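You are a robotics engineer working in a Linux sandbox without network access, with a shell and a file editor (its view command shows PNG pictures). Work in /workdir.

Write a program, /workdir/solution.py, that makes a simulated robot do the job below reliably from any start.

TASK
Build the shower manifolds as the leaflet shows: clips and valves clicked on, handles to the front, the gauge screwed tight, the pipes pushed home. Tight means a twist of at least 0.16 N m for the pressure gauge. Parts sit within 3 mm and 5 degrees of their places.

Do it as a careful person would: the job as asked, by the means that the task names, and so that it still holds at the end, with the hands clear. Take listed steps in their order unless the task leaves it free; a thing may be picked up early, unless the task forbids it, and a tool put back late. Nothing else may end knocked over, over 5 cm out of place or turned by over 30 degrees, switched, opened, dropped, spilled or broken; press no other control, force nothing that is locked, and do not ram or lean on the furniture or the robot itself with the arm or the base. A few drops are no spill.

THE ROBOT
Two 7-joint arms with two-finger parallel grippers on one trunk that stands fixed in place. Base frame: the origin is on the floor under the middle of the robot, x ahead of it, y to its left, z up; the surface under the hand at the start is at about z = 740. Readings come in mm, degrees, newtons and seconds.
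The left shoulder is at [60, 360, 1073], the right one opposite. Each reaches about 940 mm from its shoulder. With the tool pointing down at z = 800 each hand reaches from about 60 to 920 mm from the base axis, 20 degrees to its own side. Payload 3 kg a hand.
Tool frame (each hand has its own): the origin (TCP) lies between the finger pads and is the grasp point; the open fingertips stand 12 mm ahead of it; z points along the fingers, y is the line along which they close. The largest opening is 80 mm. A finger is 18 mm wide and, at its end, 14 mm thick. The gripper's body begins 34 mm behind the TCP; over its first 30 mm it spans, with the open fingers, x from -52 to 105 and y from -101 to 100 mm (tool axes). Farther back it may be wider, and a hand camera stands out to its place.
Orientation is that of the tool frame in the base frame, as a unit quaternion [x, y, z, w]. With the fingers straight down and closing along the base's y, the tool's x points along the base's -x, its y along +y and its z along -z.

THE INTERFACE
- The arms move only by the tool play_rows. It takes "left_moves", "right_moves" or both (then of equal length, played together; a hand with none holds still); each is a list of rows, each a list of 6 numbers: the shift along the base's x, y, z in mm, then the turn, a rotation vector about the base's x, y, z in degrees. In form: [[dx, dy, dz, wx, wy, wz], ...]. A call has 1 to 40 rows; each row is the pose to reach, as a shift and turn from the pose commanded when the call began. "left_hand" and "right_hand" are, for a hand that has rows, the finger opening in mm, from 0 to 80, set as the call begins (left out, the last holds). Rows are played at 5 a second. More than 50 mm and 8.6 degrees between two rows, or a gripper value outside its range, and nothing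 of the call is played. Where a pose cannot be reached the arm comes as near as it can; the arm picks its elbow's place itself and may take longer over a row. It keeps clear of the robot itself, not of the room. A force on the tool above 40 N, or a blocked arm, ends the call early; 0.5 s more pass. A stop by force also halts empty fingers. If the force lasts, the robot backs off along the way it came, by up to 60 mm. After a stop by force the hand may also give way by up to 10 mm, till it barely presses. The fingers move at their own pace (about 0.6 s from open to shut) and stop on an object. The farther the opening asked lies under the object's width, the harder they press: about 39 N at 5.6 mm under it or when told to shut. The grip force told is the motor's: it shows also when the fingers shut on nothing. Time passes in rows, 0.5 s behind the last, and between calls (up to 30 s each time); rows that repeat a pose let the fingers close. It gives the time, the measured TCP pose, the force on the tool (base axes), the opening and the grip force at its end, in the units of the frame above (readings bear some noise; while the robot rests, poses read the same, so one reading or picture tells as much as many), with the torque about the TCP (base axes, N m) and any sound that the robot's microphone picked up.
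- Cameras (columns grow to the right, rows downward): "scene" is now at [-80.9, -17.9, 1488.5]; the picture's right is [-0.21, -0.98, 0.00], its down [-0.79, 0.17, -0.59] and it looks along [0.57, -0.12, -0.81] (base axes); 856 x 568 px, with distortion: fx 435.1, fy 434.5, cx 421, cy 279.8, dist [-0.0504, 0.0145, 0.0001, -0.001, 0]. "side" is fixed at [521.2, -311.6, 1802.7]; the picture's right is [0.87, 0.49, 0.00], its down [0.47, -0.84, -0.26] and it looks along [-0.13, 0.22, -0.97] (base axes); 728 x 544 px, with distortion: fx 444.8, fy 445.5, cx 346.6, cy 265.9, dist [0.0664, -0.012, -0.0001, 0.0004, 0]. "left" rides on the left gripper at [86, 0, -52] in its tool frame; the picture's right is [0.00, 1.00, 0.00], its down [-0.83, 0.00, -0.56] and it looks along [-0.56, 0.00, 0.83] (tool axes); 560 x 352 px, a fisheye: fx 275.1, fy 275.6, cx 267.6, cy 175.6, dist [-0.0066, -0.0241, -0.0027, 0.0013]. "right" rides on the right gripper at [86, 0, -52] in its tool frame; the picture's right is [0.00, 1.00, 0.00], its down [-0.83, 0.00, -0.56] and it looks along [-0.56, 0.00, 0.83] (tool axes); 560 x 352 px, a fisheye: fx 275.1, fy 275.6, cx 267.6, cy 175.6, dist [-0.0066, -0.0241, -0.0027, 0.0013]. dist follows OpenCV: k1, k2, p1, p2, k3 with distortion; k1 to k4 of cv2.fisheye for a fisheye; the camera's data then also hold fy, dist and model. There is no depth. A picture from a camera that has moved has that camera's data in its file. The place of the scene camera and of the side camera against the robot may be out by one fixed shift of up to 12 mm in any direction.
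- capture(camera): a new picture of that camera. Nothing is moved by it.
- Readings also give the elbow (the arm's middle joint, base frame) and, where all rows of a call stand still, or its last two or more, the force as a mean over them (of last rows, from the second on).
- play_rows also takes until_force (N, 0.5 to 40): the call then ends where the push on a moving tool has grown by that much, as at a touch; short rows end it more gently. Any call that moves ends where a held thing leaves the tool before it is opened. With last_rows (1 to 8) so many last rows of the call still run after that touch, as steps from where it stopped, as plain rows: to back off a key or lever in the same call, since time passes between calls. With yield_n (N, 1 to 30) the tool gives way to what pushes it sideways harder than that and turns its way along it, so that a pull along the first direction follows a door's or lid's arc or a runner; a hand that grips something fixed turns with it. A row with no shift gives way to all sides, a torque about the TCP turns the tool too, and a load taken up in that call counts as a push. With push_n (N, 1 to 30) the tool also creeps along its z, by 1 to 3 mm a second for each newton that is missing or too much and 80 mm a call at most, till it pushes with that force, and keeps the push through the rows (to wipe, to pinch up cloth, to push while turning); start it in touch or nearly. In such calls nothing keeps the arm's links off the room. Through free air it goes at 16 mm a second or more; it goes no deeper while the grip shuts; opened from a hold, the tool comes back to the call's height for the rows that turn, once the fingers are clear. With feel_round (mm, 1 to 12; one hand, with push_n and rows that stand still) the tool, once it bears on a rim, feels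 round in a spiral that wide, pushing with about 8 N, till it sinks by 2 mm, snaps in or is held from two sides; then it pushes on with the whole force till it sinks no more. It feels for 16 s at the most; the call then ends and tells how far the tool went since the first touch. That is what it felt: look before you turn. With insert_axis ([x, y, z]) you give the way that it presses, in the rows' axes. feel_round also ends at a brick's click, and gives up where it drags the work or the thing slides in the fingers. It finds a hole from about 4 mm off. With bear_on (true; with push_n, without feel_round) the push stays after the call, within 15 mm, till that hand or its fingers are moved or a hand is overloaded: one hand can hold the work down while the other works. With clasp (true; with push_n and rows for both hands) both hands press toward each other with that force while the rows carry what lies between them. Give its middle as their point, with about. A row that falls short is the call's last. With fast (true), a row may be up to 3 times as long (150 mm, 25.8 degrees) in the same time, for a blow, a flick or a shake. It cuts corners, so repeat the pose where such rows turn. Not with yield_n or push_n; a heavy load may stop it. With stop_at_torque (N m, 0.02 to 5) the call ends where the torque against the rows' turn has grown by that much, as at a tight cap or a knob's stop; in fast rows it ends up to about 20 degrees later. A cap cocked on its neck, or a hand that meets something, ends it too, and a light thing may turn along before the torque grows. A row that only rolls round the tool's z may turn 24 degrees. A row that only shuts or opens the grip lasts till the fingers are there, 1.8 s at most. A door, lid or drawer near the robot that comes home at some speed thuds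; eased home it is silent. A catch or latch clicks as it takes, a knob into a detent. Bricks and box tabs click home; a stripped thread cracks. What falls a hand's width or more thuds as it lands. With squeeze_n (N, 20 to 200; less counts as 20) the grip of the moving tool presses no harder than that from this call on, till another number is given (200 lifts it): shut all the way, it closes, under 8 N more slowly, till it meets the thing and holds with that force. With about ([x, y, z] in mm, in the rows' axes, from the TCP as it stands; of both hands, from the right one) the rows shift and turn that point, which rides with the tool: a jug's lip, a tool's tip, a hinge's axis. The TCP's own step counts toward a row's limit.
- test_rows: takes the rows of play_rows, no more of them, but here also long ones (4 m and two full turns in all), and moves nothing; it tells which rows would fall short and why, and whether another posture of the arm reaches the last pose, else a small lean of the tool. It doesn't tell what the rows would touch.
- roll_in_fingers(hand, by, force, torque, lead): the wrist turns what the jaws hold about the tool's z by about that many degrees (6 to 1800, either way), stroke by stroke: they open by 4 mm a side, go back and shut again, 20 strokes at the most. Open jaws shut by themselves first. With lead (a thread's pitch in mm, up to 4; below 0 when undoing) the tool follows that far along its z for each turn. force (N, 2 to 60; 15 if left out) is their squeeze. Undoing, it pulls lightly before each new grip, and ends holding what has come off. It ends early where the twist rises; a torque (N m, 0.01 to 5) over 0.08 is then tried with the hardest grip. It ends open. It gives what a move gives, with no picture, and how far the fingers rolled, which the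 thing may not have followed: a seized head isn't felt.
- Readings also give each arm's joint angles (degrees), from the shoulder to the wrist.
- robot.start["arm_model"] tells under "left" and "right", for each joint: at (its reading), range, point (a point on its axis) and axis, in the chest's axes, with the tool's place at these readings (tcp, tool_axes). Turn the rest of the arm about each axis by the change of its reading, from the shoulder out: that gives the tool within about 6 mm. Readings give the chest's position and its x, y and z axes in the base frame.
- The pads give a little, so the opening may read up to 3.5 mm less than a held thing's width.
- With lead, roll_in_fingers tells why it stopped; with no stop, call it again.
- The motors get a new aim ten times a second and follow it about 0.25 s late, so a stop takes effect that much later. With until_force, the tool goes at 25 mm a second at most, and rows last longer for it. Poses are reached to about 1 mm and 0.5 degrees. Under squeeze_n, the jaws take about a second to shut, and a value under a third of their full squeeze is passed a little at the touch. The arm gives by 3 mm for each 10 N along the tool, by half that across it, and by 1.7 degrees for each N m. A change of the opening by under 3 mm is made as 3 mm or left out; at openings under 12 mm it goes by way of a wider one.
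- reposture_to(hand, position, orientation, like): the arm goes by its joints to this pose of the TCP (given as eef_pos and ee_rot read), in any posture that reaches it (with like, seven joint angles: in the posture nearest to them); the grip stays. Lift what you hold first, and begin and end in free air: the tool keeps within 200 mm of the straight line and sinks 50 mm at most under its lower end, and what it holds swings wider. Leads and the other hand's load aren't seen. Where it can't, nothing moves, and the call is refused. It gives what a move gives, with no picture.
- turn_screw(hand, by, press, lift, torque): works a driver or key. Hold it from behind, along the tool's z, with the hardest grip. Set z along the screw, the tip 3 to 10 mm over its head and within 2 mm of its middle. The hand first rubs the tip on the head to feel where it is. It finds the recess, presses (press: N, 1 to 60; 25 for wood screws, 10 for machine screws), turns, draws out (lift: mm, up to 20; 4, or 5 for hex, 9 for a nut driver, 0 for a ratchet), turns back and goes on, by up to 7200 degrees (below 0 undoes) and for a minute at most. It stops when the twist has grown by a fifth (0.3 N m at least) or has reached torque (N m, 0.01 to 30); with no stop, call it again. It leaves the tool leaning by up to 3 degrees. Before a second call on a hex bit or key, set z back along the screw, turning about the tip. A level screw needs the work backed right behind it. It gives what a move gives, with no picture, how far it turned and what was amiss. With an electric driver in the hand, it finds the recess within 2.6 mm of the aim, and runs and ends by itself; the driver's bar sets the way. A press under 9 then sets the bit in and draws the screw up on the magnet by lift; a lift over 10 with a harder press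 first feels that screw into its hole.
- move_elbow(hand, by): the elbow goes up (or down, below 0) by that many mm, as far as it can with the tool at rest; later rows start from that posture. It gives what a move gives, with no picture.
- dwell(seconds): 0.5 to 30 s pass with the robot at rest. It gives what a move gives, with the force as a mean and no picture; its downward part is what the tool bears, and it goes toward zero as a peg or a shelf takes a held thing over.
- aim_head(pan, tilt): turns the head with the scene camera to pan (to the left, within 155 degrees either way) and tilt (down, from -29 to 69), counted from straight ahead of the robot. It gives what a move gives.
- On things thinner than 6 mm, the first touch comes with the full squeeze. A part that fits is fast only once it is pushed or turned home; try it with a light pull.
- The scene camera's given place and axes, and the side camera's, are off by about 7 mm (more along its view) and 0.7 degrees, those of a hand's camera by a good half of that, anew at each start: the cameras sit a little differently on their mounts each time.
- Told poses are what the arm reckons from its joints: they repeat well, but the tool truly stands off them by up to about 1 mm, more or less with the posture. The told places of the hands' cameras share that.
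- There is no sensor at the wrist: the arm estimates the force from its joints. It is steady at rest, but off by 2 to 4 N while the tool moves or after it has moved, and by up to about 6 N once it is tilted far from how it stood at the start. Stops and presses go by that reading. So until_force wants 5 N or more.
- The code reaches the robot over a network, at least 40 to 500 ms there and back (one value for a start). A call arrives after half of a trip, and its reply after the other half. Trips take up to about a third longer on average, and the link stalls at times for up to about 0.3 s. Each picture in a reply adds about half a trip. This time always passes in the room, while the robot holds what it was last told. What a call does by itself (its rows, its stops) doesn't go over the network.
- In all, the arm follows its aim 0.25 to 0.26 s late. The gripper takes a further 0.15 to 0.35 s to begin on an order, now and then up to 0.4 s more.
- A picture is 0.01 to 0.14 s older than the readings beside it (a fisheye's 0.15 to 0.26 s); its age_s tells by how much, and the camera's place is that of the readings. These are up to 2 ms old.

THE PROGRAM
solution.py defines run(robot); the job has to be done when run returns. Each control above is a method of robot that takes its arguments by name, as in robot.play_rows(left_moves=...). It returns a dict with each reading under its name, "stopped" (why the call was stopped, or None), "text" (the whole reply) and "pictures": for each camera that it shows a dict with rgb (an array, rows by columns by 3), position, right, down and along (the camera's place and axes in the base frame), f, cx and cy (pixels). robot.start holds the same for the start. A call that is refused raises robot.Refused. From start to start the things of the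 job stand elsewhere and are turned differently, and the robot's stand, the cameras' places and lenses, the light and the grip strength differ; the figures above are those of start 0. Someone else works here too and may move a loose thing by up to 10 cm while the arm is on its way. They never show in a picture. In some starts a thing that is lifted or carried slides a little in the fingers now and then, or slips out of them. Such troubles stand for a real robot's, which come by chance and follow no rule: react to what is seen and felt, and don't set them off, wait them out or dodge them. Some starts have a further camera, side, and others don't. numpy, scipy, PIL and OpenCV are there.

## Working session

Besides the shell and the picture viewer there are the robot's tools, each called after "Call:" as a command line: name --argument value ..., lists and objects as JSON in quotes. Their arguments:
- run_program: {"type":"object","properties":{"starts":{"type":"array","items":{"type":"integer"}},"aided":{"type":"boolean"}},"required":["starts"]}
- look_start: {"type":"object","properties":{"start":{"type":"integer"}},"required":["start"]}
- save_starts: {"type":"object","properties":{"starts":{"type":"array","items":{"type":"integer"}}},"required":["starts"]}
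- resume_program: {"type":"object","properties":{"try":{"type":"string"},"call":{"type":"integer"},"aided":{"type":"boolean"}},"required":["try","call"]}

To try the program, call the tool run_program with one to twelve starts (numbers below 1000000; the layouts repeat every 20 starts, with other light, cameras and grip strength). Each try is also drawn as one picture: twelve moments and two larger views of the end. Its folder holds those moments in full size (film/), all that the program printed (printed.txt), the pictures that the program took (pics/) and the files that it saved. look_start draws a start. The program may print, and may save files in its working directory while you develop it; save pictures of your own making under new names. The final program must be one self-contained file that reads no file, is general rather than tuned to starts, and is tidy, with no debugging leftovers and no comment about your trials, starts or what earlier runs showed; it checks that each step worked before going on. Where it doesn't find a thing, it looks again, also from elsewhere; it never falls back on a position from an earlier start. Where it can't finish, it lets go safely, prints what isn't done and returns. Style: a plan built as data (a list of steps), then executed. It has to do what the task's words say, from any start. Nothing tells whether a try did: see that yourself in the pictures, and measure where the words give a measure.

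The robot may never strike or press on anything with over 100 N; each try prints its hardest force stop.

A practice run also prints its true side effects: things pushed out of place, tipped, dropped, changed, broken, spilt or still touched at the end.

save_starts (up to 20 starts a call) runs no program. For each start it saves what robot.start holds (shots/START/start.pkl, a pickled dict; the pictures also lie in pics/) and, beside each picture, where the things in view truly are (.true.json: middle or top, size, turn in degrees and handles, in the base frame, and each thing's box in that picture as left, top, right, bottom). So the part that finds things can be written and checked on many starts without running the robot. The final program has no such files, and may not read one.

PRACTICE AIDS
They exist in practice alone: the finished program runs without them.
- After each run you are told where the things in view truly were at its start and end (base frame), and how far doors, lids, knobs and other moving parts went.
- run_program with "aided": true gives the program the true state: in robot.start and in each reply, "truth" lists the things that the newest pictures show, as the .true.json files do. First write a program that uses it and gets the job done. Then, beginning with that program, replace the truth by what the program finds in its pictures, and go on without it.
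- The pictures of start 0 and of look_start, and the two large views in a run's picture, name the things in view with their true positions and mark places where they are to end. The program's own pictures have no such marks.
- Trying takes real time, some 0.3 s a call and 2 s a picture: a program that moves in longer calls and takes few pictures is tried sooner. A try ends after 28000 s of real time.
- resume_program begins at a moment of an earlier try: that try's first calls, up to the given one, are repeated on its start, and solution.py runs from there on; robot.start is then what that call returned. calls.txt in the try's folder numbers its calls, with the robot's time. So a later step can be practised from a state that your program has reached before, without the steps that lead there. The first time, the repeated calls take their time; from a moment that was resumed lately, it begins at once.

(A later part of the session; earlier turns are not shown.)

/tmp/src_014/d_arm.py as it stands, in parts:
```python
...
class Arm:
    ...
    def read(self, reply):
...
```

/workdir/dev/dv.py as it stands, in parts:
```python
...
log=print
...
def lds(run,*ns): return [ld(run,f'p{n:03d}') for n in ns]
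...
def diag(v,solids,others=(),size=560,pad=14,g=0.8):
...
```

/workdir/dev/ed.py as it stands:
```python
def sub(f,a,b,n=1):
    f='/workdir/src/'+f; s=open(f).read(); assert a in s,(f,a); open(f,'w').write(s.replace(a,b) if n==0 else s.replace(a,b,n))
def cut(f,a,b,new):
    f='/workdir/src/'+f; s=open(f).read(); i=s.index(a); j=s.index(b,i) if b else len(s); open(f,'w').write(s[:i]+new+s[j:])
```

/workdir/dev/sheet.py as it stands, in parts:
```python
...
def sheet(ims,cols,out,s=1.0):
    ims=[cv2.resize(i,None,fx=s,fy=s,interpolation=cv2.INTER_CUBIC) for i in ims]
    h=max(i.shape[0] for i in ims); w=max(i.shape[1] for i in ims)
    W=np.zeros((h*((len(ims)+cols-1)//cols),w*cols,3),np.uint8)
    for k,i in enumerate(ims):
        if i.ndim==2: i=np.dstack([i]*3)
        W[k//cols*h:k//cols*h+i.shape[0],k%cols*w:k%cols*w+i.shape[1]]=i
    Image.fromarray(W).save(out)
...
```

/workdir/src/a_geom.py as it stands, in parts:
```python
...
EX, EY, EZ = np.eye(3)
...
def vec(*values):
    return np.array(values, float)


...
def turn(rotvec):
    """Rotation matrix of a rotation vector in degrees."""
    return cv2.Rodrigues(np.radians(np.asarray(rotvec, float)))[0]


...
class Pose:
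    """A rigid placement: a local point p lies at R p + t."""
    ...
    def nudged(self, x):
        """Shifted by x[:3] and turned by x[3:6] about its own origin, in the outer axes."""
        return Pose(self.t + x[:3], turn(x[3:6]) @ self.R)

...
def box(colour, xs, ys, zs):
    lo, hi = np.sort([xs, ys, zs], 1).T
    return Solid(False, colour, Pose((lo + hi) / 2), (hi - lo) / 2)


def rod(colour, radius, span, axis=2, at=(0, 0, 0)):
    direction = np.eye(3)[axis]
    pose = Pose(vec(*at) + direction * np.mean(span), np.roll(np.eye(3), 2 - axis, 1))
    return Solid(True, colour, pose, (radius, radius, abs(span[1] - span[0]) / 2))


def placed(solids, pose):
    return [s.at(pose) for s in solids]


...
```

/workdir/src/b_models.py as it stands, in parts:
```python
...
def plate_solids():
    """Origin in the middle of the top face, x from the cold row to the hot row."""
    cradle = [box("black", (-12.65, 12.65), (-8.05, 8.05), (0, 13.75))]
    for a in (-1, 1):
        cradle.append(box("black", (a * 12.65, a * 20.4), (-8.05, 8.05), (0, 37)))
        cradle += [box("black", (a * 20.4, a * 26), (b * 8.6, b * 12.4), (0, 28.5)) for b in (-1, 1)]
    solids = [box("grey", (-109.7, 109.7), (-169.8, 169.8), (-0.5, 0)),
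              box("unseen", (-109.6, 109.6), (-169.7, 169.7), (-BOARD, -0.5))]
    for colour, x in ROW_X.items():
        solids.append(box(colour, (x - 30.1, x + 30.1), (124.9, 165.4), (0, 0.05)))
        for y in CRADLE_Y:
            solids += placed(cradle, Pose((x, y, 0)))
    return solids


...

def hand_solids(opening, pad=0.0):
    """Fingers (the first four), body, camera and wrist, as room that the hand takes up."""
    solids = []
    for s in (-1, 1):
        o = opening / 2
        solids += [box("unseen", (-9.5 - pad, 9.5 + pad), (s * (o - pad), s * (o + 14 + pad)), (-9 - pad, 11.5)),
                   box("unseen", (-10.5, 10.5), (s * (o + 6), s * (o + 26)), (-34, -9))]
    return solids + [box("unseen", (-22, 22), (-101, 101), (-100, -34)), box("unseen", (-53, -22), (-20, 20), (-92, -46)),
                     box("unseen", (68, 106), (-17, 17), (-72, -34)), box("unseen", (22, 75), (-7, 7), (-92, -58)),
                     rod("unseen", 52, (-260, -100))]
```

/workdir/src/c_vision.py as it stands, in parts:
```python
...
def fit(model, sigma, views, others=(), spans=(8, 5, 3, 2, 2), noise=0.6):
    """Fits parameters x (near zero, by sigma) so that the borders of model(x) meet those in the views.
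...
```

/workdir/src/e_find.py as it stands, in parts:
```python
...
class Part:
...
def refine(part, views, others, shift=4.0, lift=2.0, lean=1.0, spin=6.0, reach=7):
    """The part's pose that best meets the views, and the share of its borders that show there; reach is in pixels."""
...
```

View /workdir/v/a.png

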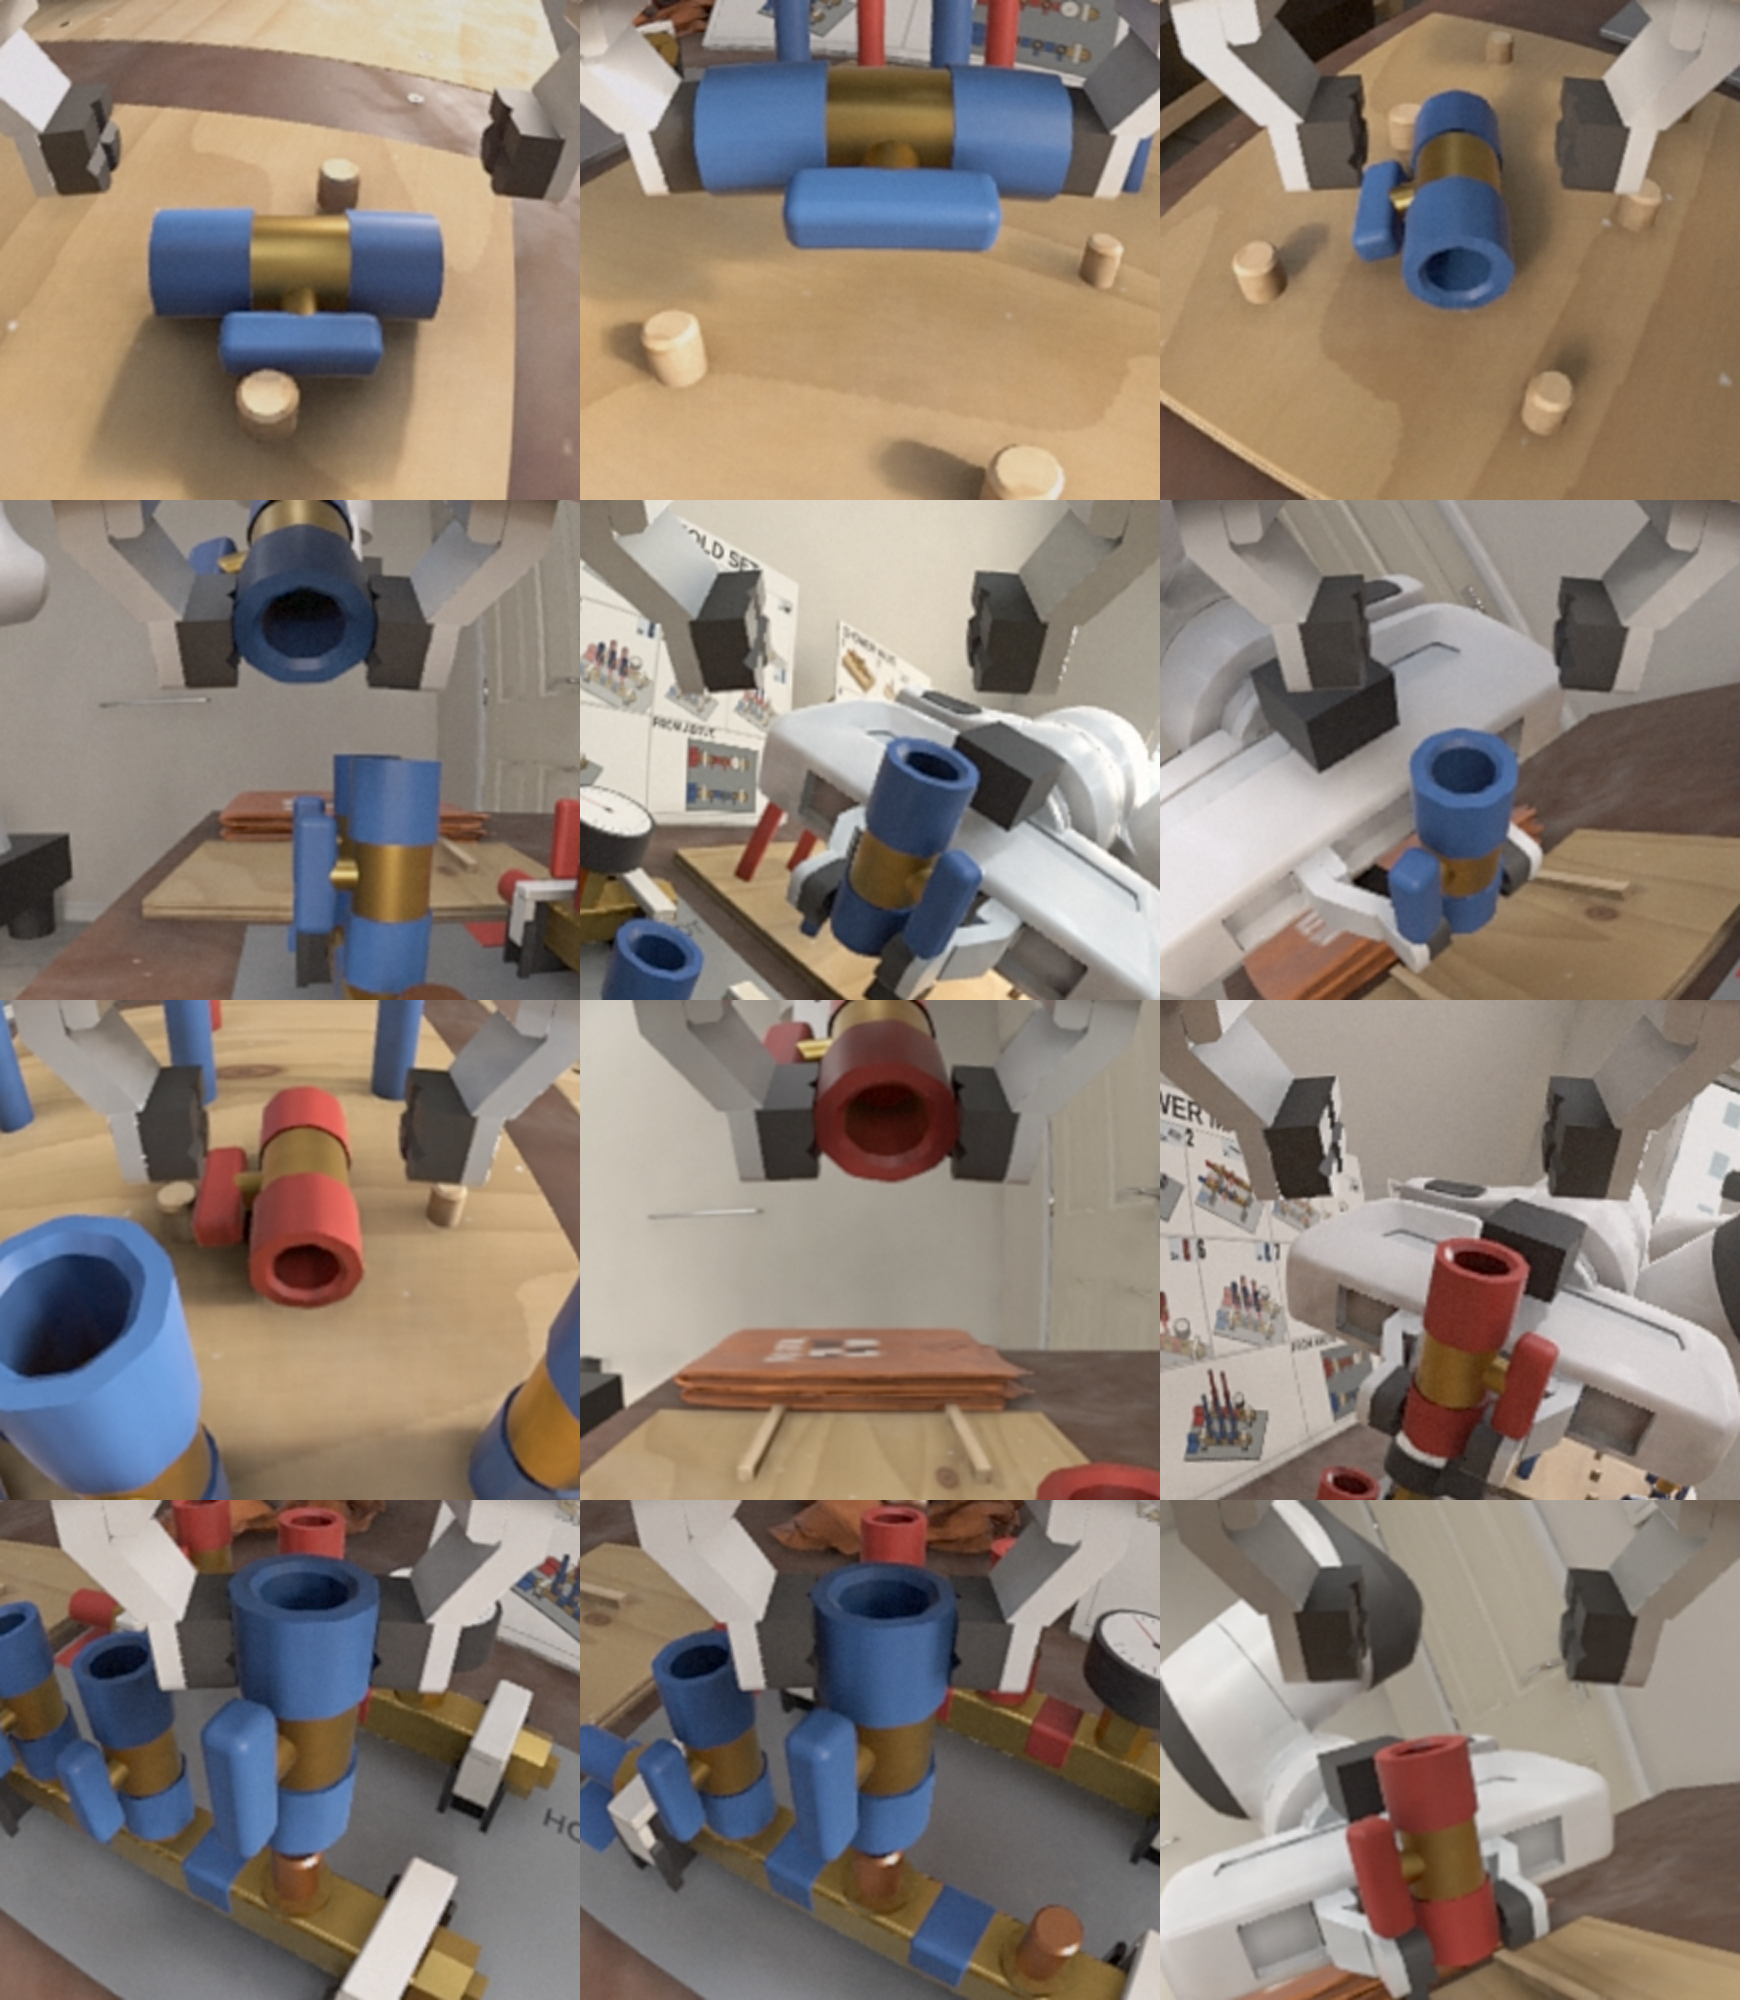

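```bash
cd /workdir && cat > /tmp/e.py <<'EOF'
exec(open('/workdir/dev/ed.py').read())
s=open('/workdir/src/b_models.py').read(); i=s.index('def hand_solids'); 
t=s[i:].replace('"unseen"','"hand"')
t=t.replace('''    return solids + [box("hand", (-22, 22), (-101, 101), (-100, -34)), box("hand", (-53, -22), (-20, 20), (-92, -46)),''','''    return solids + [box("hand", (-22, 22), (-101, 101), (-100, -34)), box("hand", (-53, -22), (-20, 20), (-92, -46)),''')
open('/workdir/src/b_models.py','w').write(s[:i]+t)
EOF
python3 /tmp/e.py; cat > /tmp/t.py <<'EOF'
exec(open('/workdir/dev/dv.py').read())
import re
def shape(d,colour):
    r=12.7+d[0]; a=20+d[1]; b=42+d[2]; m=31+d[3]
    return [rod(colour, r, (0.2, a)), rod(colour, r, (b, 63.8+d[9])), rod("brass", 11.4+d[4], (a, b)),
            rod("hole", 8.1+d[10], (0.15, 1)), rod("hole", 8.1+d[10], (63, 63.85+d[9])), rod("brass", 3, (-18, -10), 0, (0, 0, m)),
            box(colour, (-27.2+d[5], -17.3+d[6]), (-4.2-d[7], 4.2+d[7]), (m-15.9-d[8], m+15.9+d[8]))]
items=[]
def add(run,ns,col,pose,others=()):
    V=lds(run,*ns); q=Part('valve',col,pose); q.shape=shape(np.zeros(11),col)
    pose,share=refine(q,V,list(others),shift=3,lift=2,lean=2,spin=4,reach=10); print(run,ns,round(share,2))
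    items.append((V,col,pose,list(others)))
def truthpose(run,n,col,near):
    v=lds(run,n)[0]; t=min((t for t in v.truth if 'valve' in t['name']),key=lambda t:np.linalg.norm(t['centre']-near))
    R=turn((t['yaw']+90)*EZ); return Pose(vec(*t['centre'])-R@vec(-7.7,0,32),R)
for run in ('015_start32','015_start24','015_start35'):
    L=open(f'runs/{run}/log.txt').read()
    for m in re.finditer(r'picture p(\d+)[^\n]*\n  (pick|grip) ((red|blue) valve )?',L):
        n=int(m[1]); v=lds(run,n)[0]
        T=[t for t in v.truth if 'valve' in t['name'] and np.linalg.norm((t['centre']-v.tool.t)[:2])<20 and t['tilt']<4 and -75<t['centre'][2]-v.tool.t[2]<0]
        if T and len(items)<22: col=T[0]['name'].split()[0]; add(run,[n],col,truthpose(run,n,col,vec(*T[0]['centre'])))
def model(x):
    return [(v.pose,placed(shape(x[:11],col),p.nudged(d))) for (V,col,p,o),d in zip(items,x[11:].reshape(-1,6)) for v in V]
views=[v for V,*_ in items for v in V]
x,share,count,spread=fit(model,[0.5]*11+[1,1,0.7,0.3,0.3,1]*len(items),views,spans=(4,3,2,2))
print(x[:11],spread[:11],share,count)
ims=[diag(v,s,size=420) for v,(_,s) in zip(views,model(x))]
sheet([ims[i] for i in (0,1,2,3,12,13,14,15)],4,'/workdir/v/a.png')
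EOF
python3 /tmp/t.py
```

```text
015_start32 [45] 0.82
015_start32 [46] 0.75
015_start32 [48] 0.83
015_start32 [49] 0.68
015_start32 [63] 0.82
015_start32 [64] 0.9
015_start32 [66] 0.79
015_start32 [67] 0.75
015_start32 [69] 0.76
015_start32 [70] 0.82
015_start24 [43] 0.75
015_start24 [44] 0.78
015_start24 [51] 0.63
015_start24 [60] 0.8
015_start24 [61] 0.83
015_start24 [62] 0.82
015_start24 [63] 0.72
015_start24 [64] 0.85
015_start24 [66] 0.79
015_start24 [67] 0.74
015_start24 [69] 0.76
015_start24 [70] 0.76
[ 0.08  0.48  0.54  0.27 -0.02  0.17  0.3   0.07  0.42 -0.6   0.02] [0.03 0.17 0.11 0.19 0.06 0.09 0.1  0.03 0.09 0.09 0.02] 0.8457142857142858 4200
```

View /workdir/v/a.png

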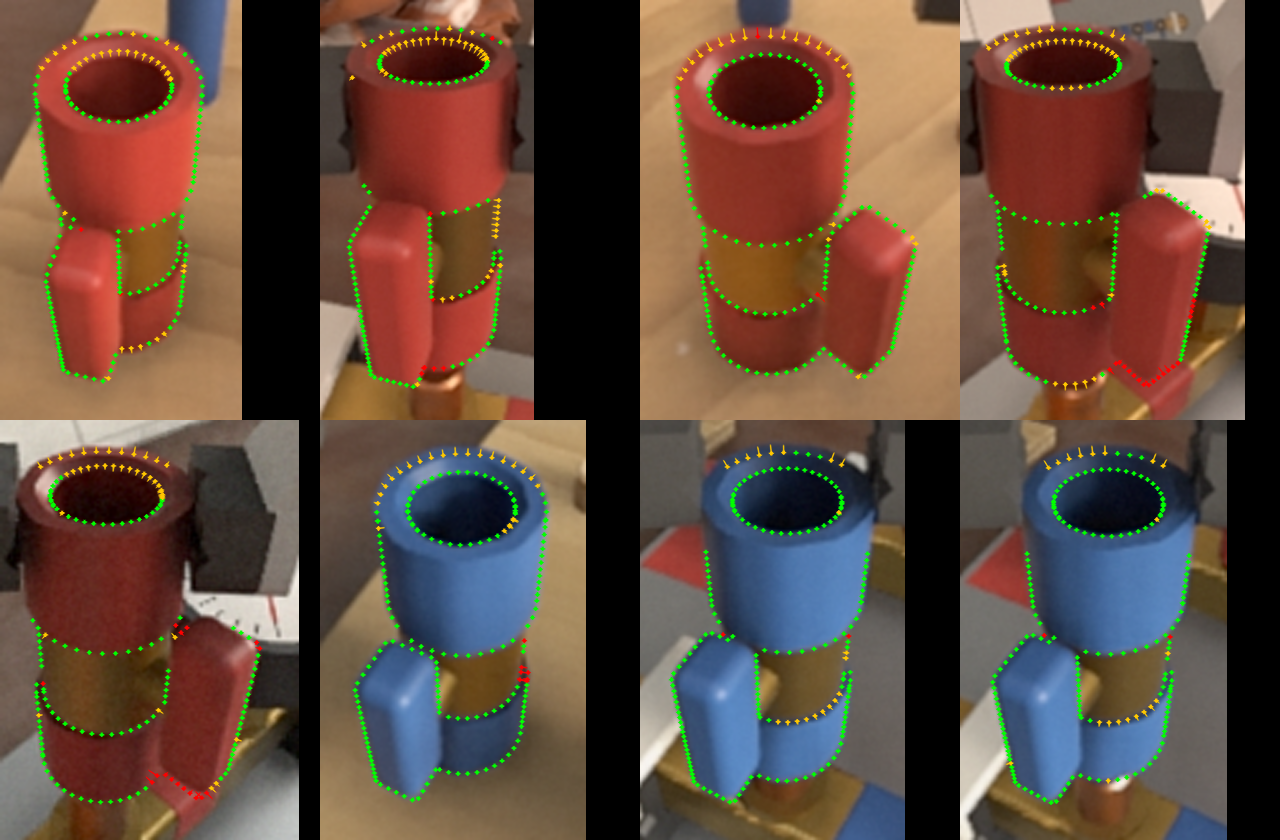

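```bash
cd /workdir && ls && wc -l src/*.py dev/*.py && cat src/a_geom.py src/b_models.py
```

```text
__pycache__
dev
pics
runs
shots
solution.py
src
start0
v
   209 src/a_geom.py
   105 src/b_models.py
   185 src/c_vision.py
   201 src/d_arm.py
   276 src/e_find.py
   107 src/f_bench.py
   123 src/g_move.py
   105 src/h_survey.py
   269 src/i_hold.py
   157 src/j_handle.py
   226 src/k_mount.py
    57 src/z_plan.py
    43 dev/base.py
    47 dev/cam.py
    57 dev/dv.py
    24 dev/e1.py
    12 dev/e2.py
    17 dev/e3.py
    22 dev/e4.py
     5 dev/e5.py
    32 dev/e6.py
    46 dev/e7.py
    66 dev/e8.py
    24 dev/e9.py
     4 dev/ed.py
    22 dev/fitfing.py
    54 dev/fitparts.py
    43 dev/fitplate.py
    64 dev/hooks.py
    22 dev/sheet.py
   176 dev/stub.py
    26 dev/t1.py
    11 dev/t2.py
    12 dev/tclip.py
    17 dev/tdet.py
  2866 total
"""Builds the shower manifolds: finds the parts with the hands' cameras and mounts them in the leaflet's order."""

from collections import Counter, namedtuple

import cv2
import numpy as np
from scipy import ndimage
from scipy.spatial import cKDTree
from scipy.spatial.transform import Rotation

# ---------------------------------------------------------------- poses

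EX, EY, EZ = np.eye(3)
DOWN = np.diag([-1.0, 1.0, -1.0])


def vec(*values):
    return np.array(values, float)


def unit(v):
    return v / (np.linalg.norm(v, axis=-1, keepdims=True) + 1e-12)


def turn(rotvec):
    """Rotation matrix of a rotation vector in degrees."""
    return cv2.Rodrigues(np.radians(np.asarray(rotvec, float)))[0]


def rotvec(R):
    return Rotation.from_matrix(R).as_rotvec(degrees=True)


def angle(u, v):
    return float(np.degrees(np.arccos(np.clip(unit(u) @ unit(v), -1, 1))))


def heading(v):
    return float(np.degrees(np.arctan2(v[1], v[0])))


def wrap(a, period=360.0):
    return (a + period / 2) % period - period / 2


class Pose:
    """A rigid placement: a local point p lies at R p + t."""

    def __init__(self, t=(0, 0, 0), R=None):
        self.t = np.array(t, float)
        self.R = np.eye(3) if R is None else np.array(R, float)

    def __matmul__(self, other):
        return Pose(self(other.t), self.R @ other.R)

    def __call__(self, points):
        return np.asarray(points, float) @ self.R.T + self.t

    def inv(self):
        return Pose(-self.t @ self.R, self.R.T)

    def shifted(self, d):
        return Pose(self.t + d, self.R)

    def nudged(self, x):
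        """Shifted by x[:3] and turned by x[3:6] about its own origin, in the outer axes."""
        return Pose(self.t + x[:3], turn(x[3:6]) @ self.R)

    def gap(self, other):
        """Distance in mm and angle in degrees to another pose."""
        return float(np.linalg.norm(self.t - other.t)), float(np.linalg.norm(rotvec(self.R @ other.R.T)))


def level(t, yaw):
    return Pose(t, turn(yaw * EZ))


# ---------------------------------------------------------------- shapes

CORNERS = vec(*[(x, y, z) for x in (-1, 1) for y in (-1, 1) for z in (-1, 1)])
RIMS = vec(*[(np.cos(a), np.sin(a), z) for a in np.radians(range(0, 360, 30)) for z in (-1, 1)])


class Solid:
    """A box, or a cylinder along its own z, with half sizes and a colour."""

    def __init__(self, is_round, colour, pose, half):
        self.round, self.colour, self.pose, self.half = is_round, colour, pose, np.array(half, float)

    def at(self, pose):
        return Solid(self.round, self.colour, pose @ self.pose, self.half)

    def corners(self):
        return self.pose((RIMS if self.round else CORNERS) * self.half)

    def hit(self, origin, rays):
        """Distance along each ray to the solid, inf where it misses."""
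        o = (origin - self.pose.t) @ self.pose.R / self.half
        d = rays @ self.pose.R / self.half
        d = np.where(np.abs(d) < 1e-9, 1e-9, d)
        a, b = (-1 - o) / d, (1 - o) / d
        near, far = np.minimum(a, b), np.maximum(a, b)
        if self.round:
            qa = d[:, 0] ** 2 + d[:, 1] ** 2
            qb = d[:, :2] @ o[:2]
            disc = qb * qb - qa * (o[:2] @ o[:2] - 1)
            root = np.sqrt(np.maximum(disc, 0))
            near = np.where(disc > 0, np.maximum((-qb - root) / qa, near[:, 2]), np.inf)
            far = np.minimum((-qb + root) / qa, far[:, 2])
        else:
            near, far = near.max(1), far.min(1)
        return np.where((near <= far) & (near > 0), near, np.inf)

    def distance(self, points):
        """Signed distance of points from the surface."""
        q = np.abs((points - self.pose.t) @ self.pose.R)
        if self.round:
            q = np.stack([np.hypot(q[..., 0], q[..., 1]), q[..., 2]], -1) - self.half[1:]
        else:
            q = q - self.half
        return np.linalg.norm(np.maximum(q, 0), axis=-1) + np.minimum(q.max(-1), 0)

    def normals(self, points):
        """The outward normals at points on a box."""
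        q = (points - self.pose.t) @ self.pose.R / self.half
        return (np.sign(q) * (np.abs(q) == np.abs(q).max(1, keepdims=True))) @ self.pose.R.T

    def edges(self, eye, step):
        """Points (in units of the half sizes) and tangents of the lines that may show from eye."""
        def spread(half):
            n = int(np.clip(round(2 * half / step), 1, 40))
            return (np.arange(n) + 0.5) * 2 / n - 1

        points, tangents = [], []
        if self.round:
            a = np.pi * spread(np.pi * self.half[0])
            for z in (-1, 1):
                points.append(np.stack([np.cos(a), np.sin(a), 0 * a + z], 1))
                tangents.append(np.stack([-np.sin(a), np.cos(a), 0 * a], 1))
            e = (eye - self.pose.t) @ self.pose.R
            ratio = self.half[0] / (np.hypot(e[0], e[1]) + 1e-9)
            z = spread(self.half[2])
            for side in (-1, 1) if ratio < 0.9 else ():
                b = np.arctan2(e[1], e[0]) + side * np.arccos(ratio)
                points.append(np.stack([0 * z + np.cos(b), 0 * z + np.sin(b), z], 1))
                tangents.append(np.tile(EZ, (len(z), 1)))
        else:
            for k in range(3):
                s = spread(self.half[k])
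                for u, v in ((-1, -1), (-1, 1), (1, -1), (1, 1)):
                    points.append(np.roll(np.stack([s, 0 * s + u, 0 * s + v], 1), k, 1))
                    tangents.append(np.tile(np.eye(3)[k], (len(s), 1)))
        return np.vstack(points), np.vstack(tangents) @ self.pose.R.T


def box(colour, xs, ys, zs):
    lo, hi = np.sort([xs, ys, zs], 1).T
    return Solid(False, colour, Pose((lo + hi) / 2), (hi - lo) / 2)


def rod(colour, radius, span, axis=2, at=(0, 0, 0)):
    direction = np.eye(3)[axis]
    pose = Pose(vec(*at) + direction * np.mean(span), np.roll(np.eye(3), 2 - axis, 1))
    return Solid(True, colour, pose, (radius, radius, abs(span[1] - span[0]) / 2))


def placed(solids, pose):
    return [s.at(pose) for s in solids]


def cast(solids, origin, rays):
    """For each ray the distance to the nearest solid and its index (-1: none)."""
    depth, index = np.full(len(rays), np.inf), np.full(len(rays), -1)
    for i, s in enumerate(solids):
        to = s.pose.t - origin
        reach = to @ to - s.half @ s.half
        pick = np.flatnonzero(rays @ to > np.sqrt(reach)) if reach > 0 else np.arange(len(rays))
        if len(pick):
            d = s.hit(origin, rays[pick])
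            nearer = d < depth[pick]
            depth[pick[nearer]], index[pick[nearer]] = d[nearer], i
    return depth, index


def surface_points(solids, step=5.0):
    """Points spread over the edges and faces of the solids."""
    points = []
    for s in solids:
        axes = [np.linspace(-1, 1, int(2 * h / step) + 2) for h in s.half]
        u = np.stack(np.meshgrid(*axes, indexing="ij"), -1).reshape(-1, 3)
        u = u[np.abs(u).max(1) == 1]
        if s.round:
            u[:, :2] *= (np.abs(u[:, :2]).max(1) / (np.linalg.norm(u[:, :2], axis=1) + 1e-9))[:, None]
        points.append(s.pose(u * s.half))
    return np.vstack(points)


def clearance(points, solids, far=60.0):
    """The least distance from the points to the solids, or far if it is more."""
    lo, hi = points.min(0), points.max(0)
    for s in solids:
        extent = np.abs(s.pose.R) @ s.half
        if (np.maximum(lo - s.pose.t, s.pose.t - hi) - extent).max() < far:
            near = points[(np.abs(points - s.pose.t) < extent + max(far, 0)).all(1)]
            if len(near):
                far = min(far, float(s.distance(near).min()))
    return far


# ---------------------------------------------------------------- the things

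ROW_X = {"red": 55.0, "blue": -55.0}
CRADLE_Y = (92.0, -92.0)
SEAT_Z = 14.0
BAR = 24.0
PITCH = 55.0
PORT_Z = 28.0
STUB_TOP = 48.0
BOARD = 6.0
TRAY = vec(165, 115)
TRAY_HEIGHT = 12.0
RAIL = 8.0


def plate_solids():
    """Origin in the middle of the top face, x from the cold row to the hot row."""
    cradle = [box("black", (-12.65, 12.65), (-8.05, 8.05), (0, 13.75))]
    for a in (-1, 1):
        cradle.append(box("black", (a * 12.65, a * 20.4), (-8.05, 8.05), (0, 37)))
        cradle += [box("black", (a * 20.4, a * 26), (b * 8.6, b * 12.4), (0, 28.5)) for b in (-1, 1)]
    solids = [box("grey", (-109.7, 109.7), (-169.8, 169.8), (-0.5, 0)),
              box("unseen", (-109.6, 109.6), (-169.7, 169.7), (-BOARD, -0.5))]
    for colour, x in ROW_X.items():
        solids.append(box(colour, (x - 30.1, x + 30.1), (124.9, 165.4), (0, 0.05)))
        for y in CRADLE_Y:
            solids += placed(cradle, Pose((x, y, 0)))
    return solids


def manifold_solids(colour):
    """Origin under the middle port, x from the coloured inlet to the closed end."""
    axis = (0, 0, BAR / 2)
    solids = [box("brass", (-104.5, 104.5), (-11.7, 11.7), (0.3, BAR - 0.3)), rod(colour, 10.9, (-157.7, -118), 0, axis),
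              rod("unseen", 14.6, (-118, -104.5), 0, axis), rod("unseen", 14.6, (104.5, 117), 0, axis)]
    for x in (-PITCH / 2, PITCH / 2):
        solids.append(box(colour, (x - 9.2, x + 9.2), (-12, 12), (0, BAR)))
    for x in (-PITCH, 0, PITCH):
        solids.append(rod("brass", 11, (BAR - 0.3, PORT_Z), 2, (x, 0, 0)))
        stud = colour == "red" and x > 0
        solids.append(rod("brass", 5, (PORT_Z, 40), 2, (x, 0, 0)) if stud
                      else rod("copper", 7.3, (PORT_Z, STUB_TOP - 0.4), 2, (x, 0, 0)))
    return solids


def clip_solids(_colour):
    """Origin between the feet, x along the bridge."""
    legs = [box("pale", (s * 21.2, s * 25.9), (-7.3, 7.3), (0.3, 23.8)) for s in (-1, 1)]
    return legs + [box("pale", (-25.3, 25.3), (-7.3, 7.3), (23.8, 29.7))]


def gauge_solids(colour):
    """Origin under the nut."""
    return [rod(colour, 24.8, (26, 45.8)), rod("white", 22.1, (45, 45.85)), rod("brass", 10.5, (0, 26))]


def valve_solids(colour):
    """Origin in the lower mouth, the handle toward -x; both ends are alike."""
    return [rod(colour, 12.7, (0.2, 21.3)), rod(colour, 12.7, (42.7, 63.8)), rod("brass", 11.4, (21.3, 42.7)),
            rod("hole", 8.1, (0.15, 1)), rod("hole", 8.1, (63, 63.85)), rod("brass", 3, (-18, -10), 0, (0, 0, 32)),
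            box(colour, (-27.2, -17.3), (-4.2, 4.2), (16.1, 47.9))]


def pipe_solids(colour):
    """Origin in the lower mouth."""
    return [rod(colour, 7.75, (0, 90)), rod("hole", 5.3, (-0.05, 1)), rod("hole", 5.3, (89, 90.05))]


SOLIDS = {"manifold": manifold_solids, "clip": clip_solids, "gauge": gauge_solids,
          "valve": valve_solids, "pipe": pipe_solids}
POINTS = {kind: surface_points(solids("red"), 3.5) for kind, solids in SOLIDS.items()}
PLATE = plate_solids()
PLATE_POINTS = surface_points([s for s in PLATE if s.colour == "black"], 3.0)

# ---------------------------------------------------------------- the hand

CAMERA = Pose((86, 0, -52), Rotation.from_matrix([[0, -0.8268, -0.5625], [1, 0, 0], [0, -0.5625, 0.8268]]).as_matrix())


def pad_solids(opening):
    """The finger ends as the hand's camera sees them."""
    solids = []
    for s in (-1, 1):
        def across(a, b):
            return s * (opening / 2 + a), s * (opening / 2 + b)

        solids += [box("black", (-10.1, 9), across(0.6, 8.9), (-5.6, 8.6)),
                   box("white", (-10.1, 9), across(8.9, 13.8), (-5.6, 8.6)),
                   box("unseen", (-10, 8), across(-1, 1.5), (-6, 11)),
                   box("unseen", (-10, 10), across(10.5, 30), (-40, -7))]
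    return solids


def hand_solids(opening, pad=0.0):
    """Fingers (the first four), body, camera and wrist, as room that the hand takes up."""
    solids = []
    for s in (-1, 1):
        o = opening / 2
        solids += [box("hand", (-9.5 - pad, 9.5 + pad), (s * (o - pad), s * (o + 14 + pad)), (-9 - pad, 11.5)),
                   box("hand", (-10.5, 10.5), (s * (o + 6), s * (o + 26)), (-34, -9))]
    return solids + [box("hand", (-22, 22), (-101, 101), (-100, -34)), box("hand", (-53, -22), (-20, 20), (-92, -46)),
                     box("hand", (68, 106), (-17, 17), (-72, -34)), box("hand", (22, 75), (-7, 7), (-92, -58)),
                     rod("hand", 52, (-260, -100))]
```

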